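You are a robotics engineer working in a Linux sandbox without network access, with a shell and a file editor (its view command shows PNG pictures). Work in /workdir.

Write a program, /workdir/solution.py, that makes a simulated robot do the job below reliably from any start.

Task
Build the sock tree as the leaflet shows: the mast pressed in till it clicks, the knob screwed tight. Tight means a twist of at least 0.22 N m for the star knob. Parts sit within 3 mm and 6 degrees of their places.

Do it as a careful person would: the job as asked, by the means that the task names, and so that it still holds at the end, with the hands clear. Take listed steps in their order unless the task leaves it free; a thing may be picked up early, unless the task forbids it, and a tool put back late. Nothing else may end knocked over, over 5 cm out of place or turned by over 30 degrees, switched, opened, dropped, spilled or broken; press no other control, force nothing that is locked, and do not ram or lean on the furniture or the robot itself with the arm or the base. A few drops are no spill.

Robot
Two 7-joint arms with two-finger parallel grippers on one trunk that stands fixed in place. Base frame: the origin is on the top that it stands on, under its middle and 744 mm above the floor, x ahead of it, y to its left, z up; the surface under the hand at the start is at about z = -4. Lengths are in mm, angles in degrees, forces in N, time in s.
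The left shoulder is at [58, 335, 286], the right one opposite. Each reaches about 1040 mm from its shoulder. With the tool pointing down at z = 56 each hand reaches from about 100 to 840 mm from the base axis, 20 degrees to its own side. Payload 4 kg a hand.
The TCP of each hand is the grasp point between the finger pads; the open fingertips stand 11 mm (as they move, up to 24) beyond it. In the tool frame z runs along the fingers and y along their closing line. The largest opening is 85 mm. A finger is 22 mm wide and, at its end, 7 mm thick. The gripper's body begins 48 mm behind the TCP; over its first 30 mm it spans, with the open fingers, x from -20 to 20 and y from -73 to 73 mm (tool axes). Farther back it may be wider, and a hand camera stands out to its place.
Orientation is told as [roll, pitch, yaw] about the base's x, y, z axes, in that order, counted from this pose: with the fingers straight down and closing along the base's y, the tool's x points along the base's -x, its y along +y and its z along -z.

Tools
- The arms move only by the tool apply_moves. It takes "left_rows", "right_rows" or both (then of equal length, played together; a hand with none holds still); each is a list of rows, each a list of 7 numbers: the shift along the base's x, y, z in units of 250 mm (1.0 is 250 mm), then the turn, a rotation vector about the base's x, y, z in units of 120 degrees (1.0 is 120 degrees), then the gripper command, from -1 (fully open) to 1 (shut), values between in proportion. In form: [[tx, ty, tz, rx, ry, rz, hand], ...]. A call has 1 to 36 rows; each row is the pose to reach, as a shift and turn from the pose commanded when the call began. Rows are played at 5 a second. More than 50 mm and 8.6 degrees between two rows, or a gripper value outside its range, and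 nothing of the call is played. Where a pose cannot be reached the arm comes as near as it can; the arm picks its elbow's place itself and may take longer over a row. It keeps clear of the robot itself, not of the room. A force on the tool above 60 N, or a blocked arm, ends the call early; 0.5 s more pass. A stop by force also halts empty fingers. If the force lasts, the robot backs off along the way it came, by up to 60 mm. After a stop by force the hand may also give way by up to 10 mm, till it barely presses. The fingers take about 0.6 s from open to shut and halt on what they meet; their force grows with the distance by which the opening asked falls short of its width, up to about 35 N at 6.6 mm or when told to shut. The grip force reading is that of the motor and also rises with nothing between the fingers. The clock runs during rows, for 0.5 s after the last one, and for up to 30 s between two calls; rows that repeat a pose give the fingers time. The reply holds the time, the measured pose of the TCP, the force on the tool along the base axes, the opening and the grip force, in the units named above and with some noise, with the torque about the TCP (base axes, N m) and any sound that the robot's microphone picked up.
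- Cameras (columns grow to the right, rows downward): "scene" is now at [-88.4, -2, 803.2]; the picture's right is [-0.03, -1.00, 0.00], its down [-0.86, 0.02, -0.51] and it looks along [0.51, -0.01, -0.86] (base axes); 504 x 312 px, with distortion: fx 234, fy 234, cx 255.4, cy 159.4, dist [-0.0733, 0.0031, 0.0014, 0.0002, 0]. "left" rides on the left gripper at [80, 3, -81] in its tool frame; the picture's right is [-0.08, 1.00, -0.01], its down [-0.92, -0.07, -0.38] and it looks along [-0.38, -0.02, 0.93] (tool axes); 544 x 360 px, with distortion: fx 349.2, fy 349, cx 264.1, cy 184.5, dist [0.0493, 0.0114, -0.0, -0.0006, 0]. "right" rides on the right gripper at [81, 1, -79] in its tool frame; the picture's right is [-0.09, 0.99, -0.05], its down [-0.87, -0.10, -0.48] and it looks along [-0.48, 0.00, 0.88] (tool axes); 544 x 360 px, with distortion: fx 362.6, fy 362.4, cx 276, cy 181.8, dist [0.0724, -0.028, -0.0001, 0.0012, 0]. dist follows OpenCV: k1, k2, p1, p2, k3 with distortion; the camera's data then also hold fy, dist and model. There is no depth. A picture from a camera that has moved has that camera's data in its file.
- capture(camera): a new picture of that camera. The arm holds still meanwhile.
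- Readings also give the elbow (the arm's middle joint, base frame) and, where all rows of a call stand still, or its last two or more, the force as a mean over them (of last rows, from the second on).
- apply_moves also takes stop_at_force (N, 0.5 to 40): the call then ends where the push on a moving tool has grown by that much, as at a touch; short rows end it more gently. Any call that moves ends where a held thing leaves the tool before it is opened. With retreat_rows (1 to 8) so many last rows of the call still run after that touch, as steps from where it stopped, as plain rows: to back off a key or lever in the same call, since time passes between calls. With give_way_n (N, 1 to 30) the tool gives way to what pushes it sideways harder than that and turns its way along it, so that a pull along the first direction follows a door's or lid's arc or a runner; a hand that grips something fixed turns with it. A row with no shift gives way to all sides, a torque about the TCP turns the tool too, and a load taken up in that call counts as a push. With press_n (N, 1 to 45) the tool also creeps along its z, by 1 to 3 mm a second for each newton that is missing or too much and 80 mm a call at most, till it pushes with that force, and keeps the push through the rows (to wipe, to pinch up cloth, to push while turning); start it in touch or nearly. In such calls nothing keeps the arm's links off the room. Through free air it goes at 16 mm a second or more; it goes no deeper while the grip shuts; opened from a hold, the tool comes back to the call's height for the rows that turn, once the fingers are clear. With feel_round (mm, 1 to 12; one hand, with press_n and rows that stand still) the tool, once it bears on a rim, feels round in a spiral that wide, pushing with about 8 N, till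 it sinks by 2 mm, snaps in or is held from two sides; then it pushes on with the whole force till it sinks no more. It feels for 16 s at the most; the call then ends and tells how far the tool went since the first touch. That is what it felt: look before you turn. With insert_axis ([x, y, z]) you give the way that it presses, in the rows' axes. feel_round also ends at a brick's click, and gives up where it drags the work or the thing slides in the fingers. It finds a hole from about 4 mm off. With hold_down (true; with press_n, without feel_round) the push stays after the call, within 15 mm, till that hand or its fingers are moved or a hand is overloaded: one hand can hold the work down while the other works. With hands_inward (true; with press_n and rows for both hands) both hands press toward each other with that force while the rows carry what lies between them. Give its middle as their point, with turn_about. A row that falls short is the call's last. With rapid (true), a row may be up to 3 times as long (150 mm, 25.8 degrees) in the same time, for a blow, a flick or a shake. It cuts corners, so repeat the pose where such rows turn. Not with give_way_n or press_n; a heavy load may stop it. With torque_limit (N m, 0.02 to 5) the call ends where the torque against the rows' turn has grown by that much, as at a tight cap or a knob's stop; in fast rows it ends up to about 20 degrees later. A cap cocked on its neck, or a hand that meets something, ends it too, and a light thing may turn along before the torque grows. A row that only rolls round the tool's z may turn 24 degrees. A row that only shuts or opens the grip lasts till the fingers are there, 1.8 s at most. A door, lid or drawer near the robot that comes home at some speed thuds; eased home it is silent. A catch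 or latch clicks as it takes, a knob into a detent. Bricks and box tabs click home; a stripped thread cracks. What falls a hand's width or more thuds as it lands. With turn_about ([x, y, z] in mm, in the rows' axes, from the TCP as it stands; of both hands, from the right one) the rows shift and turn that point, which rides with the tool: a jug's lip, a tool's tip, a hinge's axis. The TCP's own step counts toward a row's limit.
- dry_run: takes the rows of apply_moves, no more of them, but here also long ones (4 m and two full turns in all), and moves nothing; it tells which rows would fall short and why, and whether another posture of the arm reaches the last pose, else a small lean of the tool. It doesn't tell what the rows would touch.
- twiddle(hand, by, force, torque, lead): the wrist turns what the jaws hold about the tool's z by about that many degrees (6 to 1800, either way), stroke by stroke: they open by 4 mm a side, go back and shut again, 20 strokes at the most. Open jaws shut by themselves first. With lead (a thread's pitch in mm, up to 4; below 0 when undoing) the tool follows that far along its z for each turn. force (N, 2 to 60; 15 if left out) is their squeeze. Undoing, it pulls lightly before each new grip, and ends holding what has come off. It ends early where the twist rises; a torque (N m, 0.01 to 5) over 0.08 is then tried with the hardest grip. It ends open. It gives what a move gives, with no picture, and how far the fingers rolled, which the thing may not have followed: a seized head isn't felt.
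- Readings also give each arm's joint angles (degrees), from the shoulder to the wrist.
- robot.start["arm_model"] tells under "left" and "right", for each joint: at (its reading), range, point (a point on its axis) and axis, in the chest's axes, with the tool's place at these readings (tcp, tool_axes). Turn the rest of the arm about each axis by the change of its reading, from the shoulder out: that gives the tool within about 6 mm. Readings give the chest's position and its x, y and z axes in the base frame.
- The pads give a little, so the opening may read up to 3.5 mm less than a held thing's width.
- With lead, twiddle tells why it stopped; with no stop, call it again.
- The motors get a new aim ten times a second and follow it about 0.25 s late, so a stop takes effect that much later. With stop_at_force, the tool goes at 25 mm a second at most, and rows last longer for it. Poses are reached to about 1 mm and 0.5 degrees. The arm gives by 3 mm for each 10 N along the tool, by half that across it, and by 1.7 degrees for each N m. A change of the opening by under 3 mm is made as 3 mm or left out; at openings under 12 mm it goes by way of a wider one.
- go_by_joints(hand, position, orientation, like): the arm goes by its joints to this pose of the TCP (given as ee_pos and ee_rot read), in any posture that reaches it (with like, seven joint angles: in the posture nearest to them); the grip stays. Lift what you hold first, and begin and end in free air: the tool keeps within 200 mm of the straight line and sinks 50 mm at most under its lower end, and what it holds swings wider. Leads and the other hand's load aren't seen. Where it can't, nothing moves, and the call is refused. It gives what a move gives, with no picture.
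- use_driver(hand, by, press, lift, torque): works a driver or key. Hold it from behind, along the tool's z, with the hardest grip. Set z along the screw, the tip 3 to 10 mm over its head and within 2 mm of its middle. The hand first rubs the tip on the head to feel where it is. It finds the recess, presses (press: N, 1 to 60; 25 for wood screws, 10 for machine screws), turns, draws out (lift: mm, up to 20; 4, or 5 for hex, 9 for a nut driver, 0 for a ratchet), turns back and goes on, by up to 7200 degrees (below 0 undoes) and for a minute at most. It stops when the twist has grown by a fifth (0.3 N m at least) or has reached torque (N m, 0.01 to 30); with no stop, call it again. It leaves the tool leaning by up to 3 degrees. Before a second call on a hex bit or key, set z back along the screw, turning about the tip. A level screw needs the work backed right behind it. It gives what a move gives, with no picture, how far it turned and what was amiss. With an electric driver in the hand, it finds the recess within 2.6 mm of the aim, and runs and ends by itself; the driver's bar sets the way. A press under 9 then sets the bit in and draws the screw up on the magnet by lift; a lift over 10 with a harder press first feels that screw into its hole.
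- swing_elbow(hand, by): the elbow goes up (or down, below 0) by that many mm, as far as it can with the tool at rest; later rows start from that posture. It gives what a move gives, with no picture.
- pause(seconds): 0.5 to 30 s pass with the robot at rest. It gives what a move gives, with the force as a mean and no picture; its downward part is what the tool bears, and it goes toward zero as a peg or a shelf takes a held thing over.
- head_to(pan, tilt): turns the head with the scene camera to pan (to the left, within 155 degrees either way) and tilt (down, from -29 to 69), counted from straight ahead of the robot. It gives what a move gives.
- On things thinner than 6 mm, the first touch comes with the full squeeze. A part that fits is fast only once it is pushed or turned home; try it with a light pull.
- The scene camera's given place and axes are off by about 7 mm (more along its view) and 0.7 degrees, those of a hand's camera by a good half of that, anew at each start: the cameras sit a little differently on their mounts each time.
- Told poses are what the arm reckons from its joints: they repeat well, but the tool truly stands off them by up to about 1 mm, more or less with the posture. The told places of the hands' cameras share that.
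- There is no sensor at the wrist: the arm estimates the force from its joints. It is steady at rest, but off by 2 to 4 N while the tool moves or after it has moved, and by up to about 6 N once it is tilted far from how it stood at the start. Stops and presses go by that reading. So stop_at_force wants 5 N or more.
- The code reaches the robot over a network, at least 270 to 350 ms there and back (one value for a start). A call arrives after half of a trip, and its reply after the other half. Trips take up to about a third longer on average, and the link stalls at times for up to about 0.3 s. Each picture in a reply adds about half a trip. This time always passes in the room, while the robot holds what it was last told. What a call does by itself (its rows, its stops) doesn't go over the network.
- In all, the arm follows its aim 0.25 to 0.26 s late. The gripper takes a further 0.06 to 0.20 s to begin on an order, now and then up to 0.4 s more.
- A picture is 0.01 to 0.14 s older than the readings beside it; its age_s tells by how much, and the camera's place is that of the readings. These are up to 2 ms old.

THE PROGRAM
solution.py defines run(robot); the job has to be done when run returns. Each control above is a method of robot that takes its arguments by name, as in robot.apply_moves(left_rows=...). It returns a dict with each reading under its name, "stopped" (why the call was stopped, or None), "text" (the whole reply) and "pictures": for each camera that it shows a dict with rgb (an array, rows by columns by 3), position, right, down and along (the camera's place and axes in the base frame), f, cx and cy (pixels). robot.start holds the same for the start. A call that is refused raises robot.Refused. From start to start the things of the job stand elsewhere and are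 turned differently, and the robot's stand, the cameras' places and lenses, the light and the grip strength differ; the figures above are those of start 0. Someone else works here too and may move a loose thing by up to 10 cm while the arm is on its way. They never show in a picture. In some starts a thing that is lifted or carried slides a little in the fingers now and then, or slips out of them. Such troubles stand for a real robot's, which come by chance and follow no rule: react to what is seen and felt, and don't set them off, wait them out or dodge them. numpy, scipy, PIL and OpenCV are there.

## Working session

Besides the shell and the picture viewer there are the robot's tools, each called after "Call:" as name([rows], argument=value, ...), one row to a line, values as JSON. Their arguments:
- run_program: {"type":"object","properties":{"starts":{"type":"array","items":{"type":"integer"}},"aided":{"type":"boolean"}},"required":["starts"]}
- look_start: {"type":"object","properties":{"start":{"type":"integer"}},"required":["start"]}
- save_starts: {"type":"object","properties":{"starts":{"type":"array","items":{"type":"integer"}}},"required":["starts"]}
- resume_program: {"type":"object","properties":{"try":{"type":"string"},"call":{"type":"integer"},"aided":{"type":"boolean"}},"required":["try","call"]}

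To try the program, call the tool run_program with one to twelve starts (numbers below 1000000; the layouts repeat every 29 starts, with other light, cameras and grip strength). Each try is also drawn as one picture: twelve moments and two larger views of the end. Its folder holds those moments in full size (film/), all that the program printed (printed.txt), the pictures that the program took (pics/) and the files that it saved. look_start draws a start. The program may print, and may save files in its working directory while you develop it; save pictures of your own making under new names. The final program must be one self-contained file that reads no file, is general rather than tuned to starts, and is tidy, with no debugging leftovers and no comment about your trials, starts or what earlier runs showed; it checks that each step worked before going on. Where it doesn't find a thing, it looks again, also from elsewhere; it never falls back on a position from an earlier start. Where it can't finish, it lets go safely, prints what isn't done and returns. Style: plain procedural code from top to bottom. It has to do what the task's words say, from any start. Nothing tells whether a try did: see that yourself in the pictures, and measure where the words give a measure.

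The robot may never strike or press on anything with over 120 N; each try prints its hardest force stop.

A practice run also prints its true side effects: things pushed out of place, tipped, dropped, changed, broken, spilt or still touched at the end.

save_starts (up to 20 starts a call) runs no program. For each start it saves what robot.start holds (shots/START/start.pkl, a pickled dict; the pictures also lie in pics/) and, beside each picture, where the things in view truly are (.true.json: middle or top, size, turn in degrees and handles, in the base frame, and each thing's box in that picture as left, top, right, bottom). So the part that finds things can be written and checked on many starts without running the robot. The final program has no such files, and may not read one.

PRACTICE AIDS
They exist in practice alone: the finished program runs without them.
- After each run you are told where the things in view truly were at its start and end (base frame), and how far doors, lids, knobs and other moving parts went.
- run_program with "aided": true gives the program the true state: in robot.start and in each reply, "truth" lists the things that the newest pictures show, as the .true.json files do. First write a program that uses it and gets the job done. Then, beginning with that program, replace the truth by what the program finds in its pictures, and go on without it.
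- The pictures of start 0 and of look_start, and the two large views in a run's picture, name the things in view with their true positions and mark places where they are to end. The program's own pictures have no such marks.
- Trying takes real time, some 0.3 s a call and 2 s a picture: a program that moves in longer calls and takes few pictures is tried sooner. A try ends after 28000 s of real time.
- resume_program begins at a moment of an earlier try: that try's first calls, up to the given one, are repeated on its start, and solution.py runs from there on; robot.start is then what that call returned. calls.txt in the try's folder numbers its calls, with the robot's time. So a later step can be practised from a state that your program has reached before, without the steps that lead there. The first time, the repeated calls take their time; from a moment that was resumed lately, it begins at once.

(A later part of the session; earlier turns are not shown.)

```bash
cd /workdir && ls && wc -l src/*.py && cat src/g_hand.py
```

```text
build.py
collect.py
data
dev_tail.py
dv.py
ex1.py
ex2.py
ex3.py
ex4.py
kit0.py
lg.sh
lib0.py
pics
py
runs
shots
show.py
solution.py
src
st.sh
start0
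tile.py
tmp
  134 src/a_base.py
  103 src/b_shapes.py
  241 src/c_see.py
  311 src/d_move.py
  231 src/e_find.py
  167 src/f_look.py
  399 src/g_hand.py
  313 src/h_build.py
 1899 total
# ---------------------------------------------------------------- gripping

# Where a part can be held: the spot between the pads, the closing lines, the width there, how far
# the fingertips may go past the spot, and how awkward it is to fit the part from that hold.
UNFIT = 100.0
HOLDS = {
    "mast": [(Z * z, ring(1, 4), 19.8, (12, 7), cost) for z, cost in ((68, 0), (85, 0.3), (110, 0.8), (20, UNFIT), (150, UNFIT))],
    "hub": [(Z * 15, ring(1, 4), 57.5, (9, 5), 0)],
    "arm": [*((X * x + Z * 5.8, [Y, -Y], 11.6, (12, 8, 4), cost) for x, cost in ((24, 0), (42, 1.5), (62, 4), (103, UNFIT))),
            *((X * x + Z * 5.8, [Z, -Z], 11.6, (8, 4, 2), UNFIT) for x in (19, 33, 47, 61, 97, 103.4, 110)),
            (Z * -13.5, [X, -X], 9.7, (6, 3), UNFIT), (X * 103.4 + Z * 25, [X, -X], 52.5, (3,), UNFIT)],
    "disc": [(Z * 13, ring(1, 12), 23.0, (5, 2), 0), (Z * 3.5, ring(1, 12), 52.8, (2,), 3)],
    "knob": [(Z * 13, ring(1, 12), 33.5, (9, 5), 0)],
}
GRIPS = {}


def fitting_cost(sort, closing, lean):
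    """How awkward it is to fit a part with the tool leaning so far about this closing line."""
    if sort == "arm":
        return UNFIT if closing[2] or abs(lean) > 20 else float(closing[1] < 0)
    return 0 if {"mast": 25 < lean < 65, "hub": abs(lean) < 35, "disc": abs(lean) < 35, "knob": lean == 0}[sort] else UNFIT


def grips(name):
    """All grips on a part, each with the part's seat in the tool frame."""
    sort, scale = kind(name), SITE["scale"]
    if sort not in GRIPS:
        GRIPS[sort] = []
        for spot, closings, width, depths, cost in HOLDS[sort]:
            for closing, lean, depth in itertools.product(closings, range(-180, 180, 15), depths):
                closing = np.r_[closing, 0][:3]
                way = carry(pose(turn=-lean * closing), Y if closing[2] else -Z)
                tool = frame(spot * scale - way * (fingertip(width * scale) - depth * scale), way, np.cross(closing, way))
                if sort in SLIM and abs(way[2 if sort == "mast" else 0]) > 0.75:
                    continue
                if gaps((tool @ hand_boxes(width * scale + 8))[None], shape(name)["boxes"])[0] > 0.8:
                    GRIPS[sort].append(dict(seat=inv(tool), width=width * scale, spot=spot * scale,
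                                            cost=3 / depth + 4 * (sort == "arm" and closing[0] != 0),
                                            fitting=cost + fitting_cost(sort, closing, lean)))
    return GRIPS[sort]


def roominess(tools, load, others):
    """A cost for each tool pose: 0 with room all round, 100 where the load would touch something."""
    gap = gaps(tools[:, None] @ load, others, 10.0)
    return np.clip(1 - gap / 6, 0, 1) + 100.0 * (gap < 1)


def way_in(tools):
    """For a tool pose, or for each of several, the poses on the straight way into it."""
    return tools[..., None, :, :] @ np.array([pose(-Z * back) for back in (0, 15, 30, 55)])


def pick_options(name):
    """The ways to take a loose part where it lies: (cost, hand, grip, opening, the tool's pose).

    The pads may come a little askew to the faces of a slim part; they turn it square as they shut.
    """
    options, room = [], room_boxes([name])
    for grip, askew in itertools.product(grips(name), (0, 7, -7, 14, -14) if kind(name) in SLIM else [0]):
        spot = pose(carry(grip["seat"], grip["spot"]))
        tools = way_in(PLACE[name] @ inv(grip["seat"]) @ spot @ pose(turn=X * askew) @ inv(spot))
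        lean = angle(tools[0, :3, 2], -Z)
        if lean > 63 or roominess(tools[:1], hand_boxes(grip["width"]), room)[0] >= 100:
            continue
        tight, opening = min((roominess(tools, hand_boxes(grip["width"] + spare), room).max() + cost, grip["width"] + spare)
                             for spare, cost in ((22, 0), (14, 0.3), (8, 0.8)))
        cost = grip["cost"] + abs(askew) / 6 + tight + (lean / 45) ** 2
        cost += sum(norm(tools[0, :3, 3] - at[:3, 3]) + norm(turn_between(tools[0], at)) < 25 for at in MISSED)
        options += [(cost + strain(hand, tools).max(), hand, grip, opening, tools[0]) for hand in HANDS]
    return cheapest(options)


def cheapest(options):
    """The options that can be done, the best first."""
    return sorted((option for option in options if option[0] < 100), key=lambda option: option[0])


def setting_costs(hand, name, grip):
    """For each of a part's places in the tree, how awkward it is to set it there from this grip and let go.

    The knob wants the wrist wound back, and a drying arm had better not reach out over others that are still to come.
    """
    if grip["fitting"] >= UNFIT:
        return np.array([UNFIT])
    targets, entry = seats(name)
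    tools = np.array(targets) @ inv(grip["seat"])
    above = pose(Z * (entry + 30)) @ tools
    costs = np.maximum(strain(hand, tools), strain(hand, above)) + (angle(tools[:, :3, 2], -Z) / 45) ** 2
    if name == "knob":
        costs += angle(tools[:, :3, 0], np.cross(Z, tools[:, :3, 3] - shoulder(hand))) / 60
    for other in loose("arm") if kind(name) == "arm" else ():
        if other != name and other in PLACE:
            costs += [3 * np.clip(1 - norm((centre(other, PLACE[other]) - carry(at, 110 * X))[:2]) / 220, 0, 1) for at in targets]
    return costs + grip["fitting"] + roominess(tools, hand_boxes(min(grip["width"] + 12, WIDE)), room_boxes([name]))


def locate(name):
    """Gets a loose part's pose from two close pictures, and looks for it where it is gone."""
    sort, spot = kind(name), None
    for _ in range(5):
        if name not in PLACE:
            search(sort, spot)
        need(name in PLACE, f"the {sort} is not to be found")
        before, spot = PLACE[name], centre(name, PLACE[name])
        length = before[:3, :3] @ SLIM.get(sort, 0 * Z)
        views = look_twice(HANDS, carry(before, shape(name)["points"][::15]), 265 if sort == "mast" else 215, length)
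        update_places(sort, views)
        if name in PLACE and PLACE[name] is not before and len(showing(name, PLACE[name], views, 0.75)) == 2:
            return
        if name in PLACE and PLACE[name] is before:
            del PLACE[name]
    raise Trouble(f"the {sort} cannot be made out well")


def ends_borne(name, at, view):
    """Whether a picture bears out the edges that run across a long part. The others fit anywhere along it."""
    form, length = shape(name), SLIM[kind(name)]
    crosswise = np.abs(form["tangents"] @ length) < 0.5
    ends = {key: values if key in ("boxes", "solids") else values[crosswise] for key, values in form.items()}
    at, _ = fit(form, at, [view], (8, 4, 2), [0.5] * 6)
    at, score = fit(ends, at, [view], (8, 4, 2), (*(0.1 + 2 * length), 0.01, 0.01, 0.01), pivot=at)
    return score > 0.14 or visible_edges(ends, at, view)[3].sum() < 4


def unmoved(name, view):
    """Whether a picture from just over a part shows it where it is thought to be."""
    at, score = fit(shape(name), PLACE[name], [view], (6, 4, 2), (0.5, 0.5, 0.1, 0.1, 0.1, 0.5))
    near = score > 0.3 and norm(centre(name, at) - centre(name, PLACE[name])) < 3
    return near and (kind(name) not in SLIM or ends_borne(name, at, view))


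def check_hold(hand):
    """Makes sure that the hand still has its part; one that is gone is forgotten."""
    name = HELD[hand]["name"]
    if opening_of(hand) < HELD[hand]["width"] / 3:
        SITE["lost at"] = centre(name, tool_pose(hand) @ HELD.pop(hand)["seat"])
        PLACE.pop(name, None)
        raise Trouble(f"the {kind(name)} slipped out")


def back_off(hand, by=55):
    slide(hand, tool_pose(hand) @ pose(-Z * by), 12)


def let_go(hand):
    """Opens the fingers a little and draws them back. The part is taken to stay where it is."""
    hold = HELD.pop(hand)
    PLACE[hold["name"]] = tool_pose(hand) @ hold["seat"]
    set_jaws(hand, hold["width"] + 12)
    back_off(hand)


def grasp(hand, name, grip, tool):
    """Goes in from just behind a grip and shuts the fingers; tells whether they hold the part."""
    opening = JAWS[hand]
    if slide(hand, tool, 5, stop_at_force=9) or norm(tool_pose(hand)[:3, 3] - tool[:3, 3]) < 2:
        set_jaws(hand, 0)
        if abs(opening_of(hand) - grip["width"]) < 5:
            HELD[hand] = dict(grip, name=name, failures=0)
            return True
        set_jaws(hand, opening)
    back_off(hand)
    return False


def lift(hand, name, grip, tool):
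    """Grasps a loose part from just over it and lifts it clear."""
    need(unmoved(name, snap(hand)), f"the {kind(name)} has been moved")
    need(grasp(hand, name, grip, tool), f"the {kind(name)} did not come between the fingers")
    if kind(name) in SLIM and not ends_borne(name, tool_pose(hand) @ grip["seat"], snap(hand)):
        let_go(hand)
        raise Trouble(f"the {kind(name)} lies otherwise in the fingers than planned")
    ends = np.array([shifted(tool, 45 * Z), tool @ pose(-55 * Z)])
    slide(hand, ends[gaps(ends[:, None] @ load_boxes(hand), room_boxes(), 8.0).argmax()], 9)
    check_hold(hand)


def pick(name, options):
    """Takes a loose part by the first of these options that an arm can get to; tells whether one could."""
    for _, hand, grip, opening, tool in options[:8] + options[8:60:5]:
        park(OTHER[hand])
        if abs(JAWS[hand] - opening) > 1:
            set_jaws(hand, opening)
        if travel(hand, tool @ pose(-55 * Z), tool):
            try:
                lift(hand, name, grip, tool)
            except Trouble:
                MISSED.append(tool)
                raise
            return True
    return False


def see_held(hand, views):
    """Finds how the part sits in the fingers now, and gives the fit's support.

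    A fit that has the part slid counts for less where it also has more of it out of sight.
    """
    hold, here = HELD[hand], tool_pose(hand)
    form, pivot = shape(hold["name"]), here @ pose(carry(hold["seat"], hold["spot"]))
    before = here @ hold["seat"]

    def shown(at):
        return 0.01 + sum(in_sight(view, carry(at, form["points"])).mean() for view in views)

    def tried(slip, roll=0.15):
        start = pivot @ slip @ inv(pivot) @ before
        at, score = fit(form, start, views, (10, 6, 4, 3, 2), (2, 0.5, 2, roll, 2, 0.3), pivot)
        return score * min(1, shown(at) / shown(before)) ** 0.5, inv(here) @ at

    firm = tried(pose())
    slips = [pose((x, 0, z), Y * turn) for x in (-8, 0, 8) for z in (-5, 0, 6) for turn in (-22, -10, 0, 10, 22)]
    slid = best_of([*map(tried, slips), *(tried(pose(turn=X * turn), 2) for turn in (-14, -7, 7, 14))])
    score, hold["seat"] = slid if slid[0] > firm[0] + 0.05 else firm
    return score


# ---------------------------------------------------------------- changing the grip

# The axes that point up when a part rests on the board, and how far each rest is from the one to fit it from.
RESTS = {"mast": [(up, 0) for up in (X, -X, Y, -Y)], "hub": [(Z, 0), *((up, 6) for up in (X, -X, Y, -Y))],
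         "arm": [(Y, 0), (-Y, 0)], "disc": [(Z, 0), (-Z, 12)],
         "knob": [(Z, 0), (-Z, 12), *((heading(side), 6) for side in range(30, 360, 60))]}


def takeovers(grip, wanted):
    """Those of the wanted grips (cost, grip) that leave room for a hand that has this grip."""
    if not wanted:
        return []
    giver = np.concatenate([tool @ hand_boxes(grip["width"] + 12) for tool in way_in(inv(grip["seat"]))[::3]])
    takers = np.array([np.concatenate([tool @ hand_boxes(other["width"] + 16) for tool in way_in(inv(other["seat"]))[::3]])
                       for _, other in wanted])
    return cheapest((cost + (30 - gap) / 8 + 100 * (gap < 6), other) for (cost, other), gap in zip(wanted, gaps(takers, giver, 30.0)))


def wanted_grips(hand, name):
    """The grips (cost, grip) from which this hand can set the part into the tree."""
    return cheapest((grip["cost"] + setting_costs(hand, name, grip).min(), grip) for grip in grips(name))


def meetings(hand, grip):
    """Poses of the held part at which the other hand can take it by this grip, the best first."""
    hold, other = HELD[hand], OTHER[hand]
    giver, taker = inv(hold["seat"]), inv(grip["seat"])
    between = inv(frame(grip["spot"], giver[:3, 2] - taker[:3, 2] + Z / 99, taker[:3, 0] + taker[:3, 1] / 9))
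    turns = np.array([pose(turn=Z * yaw) @ pose(turn=Y * pitch) @ pose(turn=Z * roll) @ between
                      for yaw in range(0, 360, 20) for pitch in (70, 90, 110) for roll in range(0, 360, 20)])
    spots = np.array([pose(spot) for spot in itertools.product((330, 430, 530, 630), range(-300, 301, 100), (150, 240, 330))])
    poses = (spots[:, None] @ turns).reshape(-1, 4, 4)
    costs = norm(poses[:, :3, 3] - tool_pose(hand)[:3, 3]) / 1000
    for who, tool in ((hand, giver), (other, taker)):
        costs += np.maximum(strain(who, poses @ tool), strain(who, poses @ tool @ pose(-55 * Z)))
        costs += (angle((poses @ tool)[:, :3, 2], -Z) / 70) ** 2
    costs += angle(poses[:, :3, :3] @ (giver[:3, 2] - taker[:3, 2]), -Y * SIDE[hand]) ** 2 / 50 ** 2
    both = np.concatenate([giver @ load_boxes(hand), *(tool @ pose(-55 * Z) @ hand_boxes(WIDE) for tool in (giver, taker))])
    poses = poses[np.argsort(costs)[:min(600, np.sum(costs < 100))]]
    return poses[gaps(poses[:, None] @ both, room_boxes()) > 30] if len(poses) else poses


def hand_over(hand, choice):
    """Passes the part to the other hand, which takes it by one of these grips; tells whether it did."""
    hold, other = HELD[hand], OTHER[hand]
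    name = hold["name"]
    for _, grip in choice[:4]:
        for at in meetings(hand, grip)[:40:8]:
            park(other)
            arrived = travel(hand, at @ inv(hold["seat"]), at @ inv(hold["seat"]) @ pose(-55 * Z))
            check_hold(hand)
            if arrived and abs(JAWS[other] - grip["width"] - 16) > 1:
                set_jaws(other, grip["width"] + 16)
            if arrived and travel(other, at @ inv(grip["seat"]) @ pose(-55 * Z), at @ inv(grip["seat"])):
                check_hold(hand)
                need(see_held(hand, [snap(hand), snap(other)]) > 0.25, f"the {kind(name)} cannot be made out in the fingers")
                need(takeovers(hold, [(0, grip)]), f"the {kind(name)} has slid in the fingers")
                tool = tool_pose(hand) @ hold["seat"] @ inv(grip["seat"])
                slide(other, tool @ pose(-40 * Z), 10)
                need(grasp(other, name, grip, tool), f"the {kind(name)} did not come between the fingers")
                let_go(hand)
                check_hold(other)
                return True
    return False


def resting_options(hand, rests):
    """Free places on the board where the hand can lay its part down in one of these rests: (cost, the part's pose).

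    A part that is not yet upright there has to lie so that a hand can come at its top face.
    """
    hold = HELD[hand]
    name, form = hold["name"], shape(hold["name"])
    room, fingers = room_boxes(), hand_boxes(hold["width"] + 12)
    standing = room[room[:, 2, 3] > SITE["level"]]
    spots = carry(SITE["board"], list(itertools.product(range(-320, 321, 32), range(-108, 109, 36), [0])))
    options = []
    for up, cost in rests:
        rest = inv(frame(middle(name), up, np.roll(up, 1) + 0.1))
        rest = shifted(rest, Z * (1.5 - carry(rest, form["points"])[:, 2].min()))
        lean = angle((rest @ inv(hold["seat"]))[:3, 2], -Z)
        if lean < 63:
            poses = np.array([pose(spot, Z * yaw) @ rest for spot in spots for yaw in range(0, 360, 30)])
            tools = poses @ inv(hold["seat"])
            free = gaps(poses[:, None] @ form["boxes"], standing, 90.0)
            costs = cost + lean / 45 + (90 - free) / 30 + 100 * (free < 10)
            costs += [0 if on_board(carry(at, form["points"][::9]), 19) else 100 for at in poses]
            costs += np.max([np.abs(norm(poses[:, :2, 3] - shoulder(who)[:2]) - 480) / 100 for who in HANDS], 0)
            costs += strain(hand, tools) + roominess(tools, fingers, room)
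            if cost and not up[2]:
                onward = [poses @ frame(middle(name) + 20 * (up + Z), -up - Z, x) for x in (Z, -Z)]
                costs += np.min([strain(who, tool) + roominess(tool, fingers, room) for who in HANDS for tool in onward], 0).clip(0, 5)
            options += zip(costs, poses)
    return cheapest(options)


def put_down(hand, upright=False):
    """Lays the part on a free place of the board; tells whether it did."""
    park(OTHER[hand])
    rests = RESTS[kind(HELD[hand]["name"])]
    for _, at in resting_options(hand, rests[:1] if upright else rests)[:40:4]:
        tool = at @ inv(HELD[hand]["seat"])
        arrived = travel(hand, shifted(tool, 35 * Z), tool)
        check_hold(hand)
        if arrived:
            slide(hand, shifted(tool, -2 * Z), 3, stop_at_force=6)
            let_go(hand)
            return True
    return False


def regrip_cost(hand, name, grip, wanted):
    """How much it takes to get from this grip to setting the part into the tree."""
    direct = setting_costs(hand, name, grip).min()
    passed = min((cost for cost, _ in takeovers(grip, wanted[OTHER[hand]][:24])), default=20)
    if kind(name) in SLIM:
        return min(direct, 3 + passed)
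    lean = angle(grip["seat"][2, :3], -Z)
    laid = 5 if lean < 50 and gaps((inv(grip["seat"]) @ hand_boxes(grip["width"] + 12))[None], box((-500, 500), (-500, 500), (-50, -1.5))[None]) > 1 else 12 + lean / 30
    return min(direct, laid, 10 + passed)


def urgency(name):
    """Parts on top of others go first, then those near the tree, which will spread over them. Lower is sooner."""
    if name not in PLACE:
        return 100
    others = np.concatenate([PLACE[other] @ shape(other)["boxes"] for other in PLACE if other != name])
    rising = np.array([shifted(PLACE[name], Z * by) @ shape(name)["boxes"] for by in range(8, 50, 8)])
    return np.clip(-gaps(rising, others).min(), 0, 10) + norm(centre(name, PLACE[name]) - PLACE["foot"][:3, 3]) / 100


def take(sort):
    """Picks up a loose part of this kind, in the grip that leads to the tree most easily."""
    tried = []
    while len(tried) < len(loose(sort)):
        name = min((name for name in loose(sort) if name not in tried), key=urgency)
        locate(name)
        tried.append(name)
        if urgency(name) < min((urgency(other) for other in loose(sort) if other not in tried), default=100) + 1.5:
            wanted = {hand: wanted_grips(hand, name) for hand in HANDS}
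            options, onward = pick_options(name), {}
            for _, hand, grip, *_ in options:
                if (hand, id(grip)) not in onward:
                    onward[hand, id(grip)] = regrip_cost(hand, name, grip, wanted)
            if pick(name, cheapest((cost + onward[hand, id(grip)], hand, grip, *more) for cost, hand, grip, *more in options)):
                return
    raise Trouble(f"no hand gets at the {sort}")


def change_grip(hand):
    """Stands a small part upright to take it anew, or passes a part to the other hand, or lays it down another way."""
    hold, other = HELD[hand], OTHER[hand]
    name = hold["name"]
    wanted = {who: wanted_grips(who, name) for who in HANDS}
    if kind(name) not in SLIM and put_down(hand, upright=True):
        return
    if hand_over(hand, takeovers(hold, wanted[other])) or put_down(hand):
        return
    passing = takeovers(hold, [(grip["cost"], grip) for grip in grips(name)])
    need(hand_over(hand, cheapest((cost + regrip_cost(other, name, grip, wanted), grip) for cost, grip in passing)),
         f"the grip on the {kind(name)} cannot be changed")


def fetch(sort):
    """Gets a part of this kind into a hand, in a grip from which it can be set into the tree. Gives that hand.

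    A part that has twice failed in one grip is laid down and taken anew.
    """
    for _ in range(6):
        if not HELD:
            take(sort)
        (hand, hold), = HELD.items()
        if hold["failures"] > 1 and put_down(hand):
            continue
        if setting_costs(hand, hold["name"], hold).min() < 100:
            return hand
        change_grip(hand)
    raise Trouble(f"no grip on the {sort} serves to fit it")
```

```bash
cd /workdir && cat src/h_build.py && cat build.py && cat tmp/e_drop.py
```

```text
# ---------------------------------------------------------------- building the tree

SOCKET_FLOOR = 15.5
PITCH, SNUG, TIGHT = 1.25, 0.1, 0.3     # the knob's thread, and its twist in N m
GOES_ON = {"mast": ["foot"], "hub": ["mast"], "arm": ["hub"], "disc": ["mast", "hub"], "knob": ["mast", "hub", "disc"]}


def seats(name):
    """The poses that a part may take in the tree, and how far above them it begins to go on."""
    scale, sort = SITE["scale"], kind(name)
    clamp = SHOULDER + HUB_HIGH + BAR_HIGH
    spot, step, entry = {
        "mast": (Z * SOCKET_FLOOR, 90, SOCKET_TOP - SOCKET_FLOOR),
        "hub": (Z * SHOULDER, 90, STUD_TIP - SHOULDER),
        "arm": (X * HOLE_OUT + Z * HUB_HIGH, 90, LEG_LONG),
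        "disc": (Z * clamp, 30, STUD_TIP - clamp),
        "knob": (Z * (clamp + DISC_HIGH), 30, STUD_TIP - clamp - DISC_HIGH)}[sort]
    poses = [PLACE[GOES_ON[sort][0]] @ pose(turn=Z * yaw) @ pose(spot * scale) for yaw in range(0, 360, step)]
    taken = [PLACE[other] for other in BUILT if kind(other) == sort and other != name]
    return [at for at in poses if all(norm(at[:3, 3] - other[:3, 3]) > 10 for other in taken)], entry * scale


def solids_of(name, at):
    return [planes @ inv(at) for planes in shape(name)["solids"]]


def tree_shape(names, near):
    """The edges of these parts of the tree round a spot, as one shape in the base frame."""
    pieces = []
    for number, name in enumerate(names):
        form, at = shape(name), PLACE[name]
        piece = {key: form[key] @ at[:3, :3].T for key in ("tangents", "faces", "other faces", "outward")}
        piece.update(points=carry(at, form["points"]), piece=form["piece"] + 10 * number, colour=form["colour"])
        pieces.append({key: values[norm(piece["points"] - near) < 90] for key, values in piece.items()})
    whole = {key: np.concatenate([piece[key] for piece in pieces]) for key in pieces[0]}
    return dict(whole, solids=[planes for name in BUILT for planes in solids_of(name, PLACE[name])])


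def see_tree(names, near, views, spread=(3, 3, 0.3, 0.01, 0.01, 1)):
    """Brings the tree's place in line with views of these parts of it, and gives the fit's support."""
    change, score = fit(tree_shape(names, near), pose(), views, (14, 10, 6, 4, 2, 2), spread, pivot=pose(near))
    if score > 0.25:
        PLACE.update({name: change @ PLACE[name] for name in BUILT})
    return score


def steadied(view, names, near):
    """The view of the hand that looks on, shifted till it shows the tree where the working hand has found it."""
    pivot = frame(near, near - view["eye"][:3, 3], view["eye"][:3, 0])
    change, score = fit(tree_shape(names, near), pose(), [behind_load(view)], (8, 6, 4, 2, 2), (2, 2, 0.1, 0.01, 0.01, 0.01), pivot)
    return dict(view, eye=inv(change) @ view["eye"]) if score > 0.25 else view


def behind_load(view):
    """The view, with what the hands hold counted among what hides things from it."""
    for hand, hold in HELD.items():
        tool = view["tool"] if view["camera"] == hand else tool_pose(hand)
        view = blocked(view, tool @ hold["seat"] @ shape(hold["name"])["boxes"])
    return view


def lookouts(hand, over, points):
    """Poses near the one over the tree, those first from which the loaded hand sees the most of these points."""
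    rated = []
    for side, pitch in itertools.product(range(0, 360, 45), (0, 12, 24)):
        tool = shifted(over, 12 * Z + 45 * heading(side)) @ pose(turn=Y * pitch)
        rated.append((strain(hand, tool) + pitch / 50 - 3 * in_sight(behind_load(view_from(hand, tool)), points).mean() + 3, tool))
    return [tool for _, tool in cheapest(rated)]


def bring_over(hand):
    """Carries the part over one of its places in the tree. Gives that place's number and a picture taken on the way."""
    hold = HELD[hand]
    name, (targets, _) = hold["name"], seats(hold["name"])
    costs = setting_costs(hand, name, hold)
    costs += [norm(turn_between(tool_pose(hand) @ hold["seat"], target)) / 400 for target in targets]
    top = max(carry(PLACE[part], shape(part)["points"])[:, 2].max() for part in BUILT)
    park(OTHER[hand])
    for k in np.argsort(costs)[:np.sum(costs < 100)]:
        over = shifted(targets[k] @ inv(hold["seat"]), Z * (top + 16 - carry(targets[k], shape(name)["points"])[:, 2].min()))
        points = tree_shape(GOES_ON[kind(name)], targets[k][:3, 3])["points"]
        points = points[np.argsort(norm(points - targets[k][:3, 3]))[:300:3]]
        for tool in lookouts(hand, over, points)[:3]:
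            arrived = travel(hand, tool, over)
            check_hold(hand)
            if arrived:
                view = snap(hand)
                slide(hand, over, 15)
                return k, view
    raise Trouble(f"the {kind(name)} cannot be brought over the tree")


def look_on(hand, target):
    """Brings the other hand's camera to where it sees, from the side, the held part and its place in the tree."""
    hold, tool = HELD[hand], tool_pose(hand)
    points = shape(hold["name"])["points"]
    points = points[np.argsort(norm(points))[:180:6]]
    points = np.concatenate([carry(at, points) for at in (target, shifted(target, 25 * Z), tool @ hold["seat"])])
    sights = [unit(heading(side) * slope - Z) for slope in (1.2, 1.7, 2.5) for side in range(0, 360, 15)]
    sights = [sight for sight in sights if angle(sight, target[:3, 3] - (tool @ MOUNT[hand])[:3, 3]) > 35]
    if JAWS[OTHER[hand]] < WIDE:
        set_jaws(OTHER[hand], WIDE)
    for distance, sideways in ((220, 0.6), (220, 0.3), (300, 0.3), (260, 0)):
        if look([OTHER[hand]], points, distance, [sight for sight in sights if abs(sight @ tool[:3, 1]) >= sideways]):
            return True
    return False


def see_both(hand, near, earlier):
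    """Finds the tree and the held part anew, in new pictures by both hands."""
    check_hold(hand)
    sort = kind(HELD[hand]["name"])
    own, side = snap(hand), snap(OTHER[hand])
    if earlier:
        need(see_tree(GOES_ON[sort], near, [behind_load(view) for view in (*earlier, own)]) > 0.25, "the tree is not in its place")
    views = [blocked(view, tree_boxes()) for view in (own, steadied(side, GOES_ON[sort], near))]
    need(see_held(hand, views) > 0.25, f"the {sort} cannot be made out in the fingers")


def lower(hand, home, short):
    """Lowers the part till it is within so much of home, feeling round for the hole where it sticks."""
    for _ in range(3):
        slide(hand, shifted(tool_pose(hand), Z * (home[2, 3] - 2 - tool_pose(hand)[2, 3])), 1.5, stop_at_force=6)
        check_hold(hand)
        if tool_pose(hand)[2, 3] - home[2, 3] < short:
            return
        play(hand, [row(hand)] * 2, press_n=9, feel_round=3, insert_axis=[0, 0, -1])


def astray(at, target):
    """How far a part is from a pose, in mm, and how far it leans, in degrees."""
    return norm(at[:3, 3] - target[:3, 3]), angle(at[:3, 2], target[:3, 2])


def insert(hand, k, lookout):
    """Sets the held part into its place of this number and checks that it is in. The hand keeps hold of it."""
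    hold = HELD[hand]
    name, sort = hold["name"], kind(hold["name"])
    targets, entry = seats(name)
    near, short = targets[k][:3, 3] + entry / 2 * Z, {"mast": 5, "knob": entry + 1.5}.get(sort, 3)
    need(look_on(hand, targets[k]), f"the other hand cannot see the {sort}")
    for height in (entry + 7, entry + 3):
        see_both(hand, near, [lookout])
        target = seats(name)[0][k]
        home = target @ inv(hold["seat"])
        drive(hand, line(tool_pose(hand), shifted(home, Z * max(tool_pose(hand)[2, 3] - home[2, 3], height)), 5))
        slide(hand, shifted(home, height * Z), 5, stop_at_force=7)
    lower(hand, home, short)
    see_both(hand, near, [])
    off, lean = astray(tool_pose(hand) @ hold["seat"], target)
    need(off < short + 0.5 and lean < 6, f"the {sort} did not go in")


def seen_in_place(name, target, views):
    """The part's pose, where the views show it at this place in the tree; else None."""
    views = [blocked(steadied(view, GOES_ON[kind(name)], target[:3, 3]), tree_boxes()) for view in views]
    fits = [fit(shape(name), target @ pose(turn=Y * droop), views, (12, 8, 5, 3, 2), (1, 1, 1, 2, 2, 2), target)
            for droop in (0, 2.5, 5)]
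    score, at = best_of((score, at) for at, score in fits)
    off, lean = astray(at, target)
    return at if score > 0.2 and off < 5 and lean < 8 else None


def check_built(name, target):
    """Makes sure that a part stands in its place without the fingers, looking again from elsewhere if in doubt."""
    PLACE[name] = target
    at = seen_in_place(name, target, [snap(hand) for hand in HANDS])
    if at is None:
        views = look_twice(HANDS, carry(target, shape(name)["points"][::15]), 260)
        at = seen_in_place(name, target, views) if views else None
    if at is None:
        SITE["lost at"] = PLACE.pop(name)[:3, 3]
        raise Trouble(f"the {kind(name)} did not stay in its place")
    PLACE[name] = at if kind(name) == "arm" else target
    BUILT.append(name)


def reach_over(spot, opening):
    """Brings an open hand straight over a spot on the tree's axis and finds the tree from there.

    Gives that hand and its pose at the spot.
    """
    tools = [spot @ pose(turn=Z * yaw) @ DOWN for yaw in range(0, 360, 90)]
    for _, hand, tool in cheapest((strain(hand, way_in(shifted(tool, 25 * Z))).max() + norm(tool[:3, 3] - shoulder(hand)) / 1000, hand, tool)
                                  for hand in HANDS for tool in tools):
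        park(OTHER[hand])
        set_jaws(hand, opening)
        if travel(hand, shifted(tool, 80 * Z), tool):
            before, upright = PLACE["mast"], [name for name in BUILT if name in ("mast", "hub", "disc")]
            need(see_tree(upright, spot[:3, 3] - 30 * Z, [snap(hand)], (3, 3, 0.05, 0.01, 0.01, 0.5)) > 0.25, "the tree is not in its place")
            return hand, PLACE["mast"] @ inv(before) @ tool
    raise Trouble("no hand gets over the tree")


def clicked():
    return any("snap" in sound or "click" in sound for sound in HEARD)


def press_mast():
    """Presses on the mast's shoulder, a fingertip on either side of the tenon, till it clicks."""
    hand, tool = reach_over(PLACE["mast"] @ pose(Z * (SHOULDER * SITE["scale"] + fingertip(12) + 3)), 34)
    slide(hand, tool, 5, stop_at_force=9)
    set_jaws(hand, 0)
    for force in (25, 35, 45, 45) if abs(opening_of(hand) - 11.9 * SITE["scale"]) < 3 else ():
        play(hand, [row(hand)] * 12, press_n=force)
        if clicked():
            break
    slide(hand, shifted(tool_pose(hand), 2 * Z))
    set_jaws(hand, 34)
    back_off(hand, 80)
    need(clicked(), "the mast has not clicked in")


def start_thread(hand):
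    """Turns the knob about its own axis under a light push, as far as the wrist goes, so that its thread catches."""
    tool = tool_pose(hand)
    axis = (tool @ HELD[hand]["seat"])[:3, 3]
    turns = [-8 * Z * k for k in range(1, 37)]
    while len(turns) > 1 and not follow(hand, [pose(axis, turn) @ shifted(tool, -axis) for turn in turns], joints_of(hand)):
        turns = turns[:-3] or turns[:1]
    play(hand, [row(hand, turn=turn) for turn in turns], press_n=5, torque_limit=TIGHT, turn_about=(axis - tool[:3, 3]).tolist())
    check_hold(hand)


def twist(hand, by, torque):
    """Turns the knob on, stroke by stroke; tells whether the twist rose to this torque."""
    return "torque" in str(call("twiddle", hand=hand, by=by, lead=PITCH, torque=torque)["stopped"])


def screw_knob():
    """Runs the knob down the stud and tightens it on the disc."""
    spot = pose(Z * (4 * SITE["scale"] + fingertip(33.5)))
    hand, tool = reach_over(PLACE["knob"] @ spot, 55)
    slide(hand, tool, 5, stop_at_force=9)
    tight = any(twist(hand, 720, SNUG) for _ in range(5)) and twist(hand, 50, TIGHT)
    seat = seats("knob")[0][0]
    height = PLACE["knob"][2, 3] + tool_pose(hand)[2, 3] - tool[2, 3] - seat[2, 3]
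    PLACE["knob"] = shifted(seat, Z * max(height, 0))
    set_jaws(hand, 55)
    back_off(hand, 80)
    need(tight, "the knob does not come tight")
    need(height < 3, "the knob sticks above the disc")


def build(sort):
    """Adds one part of this kind to the tree. One that slips out right over its place may have dropped into it."""
    hand = fetch(sort)
    name = HELD[hand]["name"]
    k, lookout = bring_over(hand)
    over, perch = tool_pose(hand), pose(Z * (seats(name)[1] if sort == "knob" else 0))
    try:
        insert(hand, k, lookout)
        if sort == "knob":
            start_thread(hand)
            turned = inv(seats(name)[0][k]) @ tool_pose(hand) @ HELD[hand]["seat"]
            perch = frame(Z * turned[2, 3], Z, turned[:3, 0])
        let_go(hand)
    except Trouble:
        if hand in HELD:
            slide(hand, shifted(tool_pose(hand), Z * (over[2, 3] - tool_pose(hand)[2, 3])), 4)
            raise
        back_off(hand)
    check_built(name, seats(name)[0][k] @ perch)


def persist(step, *arguments):
    """Does a step, and does it over where it goes wrong."""
    for left in reversed(range(8)):
        try:
            return step(*arguments)
        except Trouble as trouble:
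            need(left, str(trouble))
            print(f"Trying again: {trouble}.")
            for hold in HELD.values():
                hold["failures"] += 1


def wake(robot):
    RIG.update(robot.start, robot=robot)
    SITE.update(gain={}, scale=1.0, level=3.0, fixed={"trunk": TRUNK}, screens=np.zeros((0, 4, 4)))
    keep_above(UNSEEN)
    for hand in HANDS:
        LENS[hand], JAWS[hand] = robot.start["pictures"][hand], WIDE
        eye = frame(*(LENS[hand][key] for key in ("position", "along", "right")))
        TOLD[hand] = MOUNT[hand] = inv(tool_pose(hand)) @ eye


def clear_away(hand):
    """Lays down what the hand may still hold, if need be right where it is, and parks the hand."""
    if hand in HELD and not put_down(hand):
        slide(hand, shifted(tool_pose(hand), Z * (SITE["level"] - tool_pose(hand)[2, 3])), 5, stop_at_force=6)
        let_go(hand)
    park(hand)


def run(robot):
    wake(robot)
    steps = [("find the parts", survey), ("set the mast in", build, "mast"), ("press it home", press_mast),
             *((f"fit {part}", build, kind(part)) for part in PARTS[1:]), ("screw the knob tight", screw_knob)]
    try:
        while steps:
            persist(*steps[0][1:])
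            del steps[0]
        print("The sock tree is built.")
    except Trouble as trouble:
        print(f"Stopped: {trouble}. Not done: {', '.join(step[0] for step in steps)}.")
    for hand in sorted(HANDS, key=lambda hand: hand not in HELD):
        try:
            persist(clear_away, hand)
        except Trouble as trouble:
            print(f"The {hand} hand is not parked: {trouble}.")


#!/usr/bin/env python3
"""build.py [final] [exp=file] [resume=runs/xxx/state_N.pkl]"""
import sys,glob,zlib,base64
a=dict(x.split('=') if '=' in x else (x,1) for x in sys.argv[1:])
s=''.join(open(f).read() for f in sorted(glob.glob('/workdir/src/*.py'))).rstrip()+'\n'
if 'final' not in a:
    r=base64.b64encode(zlib.compress(open(a['resume'],'rb').read())).decode() if 'resume' in a else ''
    s+=f'\n_RESUME={r!r}\n'+open('/workdir/dev_tail.py').read()
    if 'exp' in a: s+=open(a['exp']).read()
compile(s,'solution.py','exec'); open('/workdir/solution.py','w').write(s); print(len(s.splitlines()),'lines')

_drive=drive
_D={'rng':None,'left':None,'n':0}
def drive(hand,path,**o):
    if _D['rng'] is None: _D['rng']=np.random.default_rng(int(abs(LENS['left']['f'])*1000))
    if hand in HELD and len(HELD)==1 and _D['n']<5:
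        if _D['left'] is None: _D['left']=_D['rng'].exponential(1100)
        P=np.array([tool_pose(hand)]+list(path))[:,:3,3]; s=np.cumsum(norm(np.diff(P,axis=0)))
        if s[-1]>_D['left']:
            k=int(np.argmax(s>_D['left'])); _D['left']=None; _D['n']+=1
            if _drive(hand,path[:k+1],**o):
                log('TESTDROP',HELD[hand]['name'],centre(HELD[hand]['name'],tool_pose(hand)@HELD[hand]['seat']))
                _set_jaws(hand,HELD[hand]['width']+10); _set_jaws(hand,0)
            return False
        _D['left']-=s[-1]
    return _drive(hand,path,**o)
import builtins as _b
def print(*a,**k):
    if 'file' in k or not str(a[0]).startswith('Trying'): _b.print(*a,**k)
```

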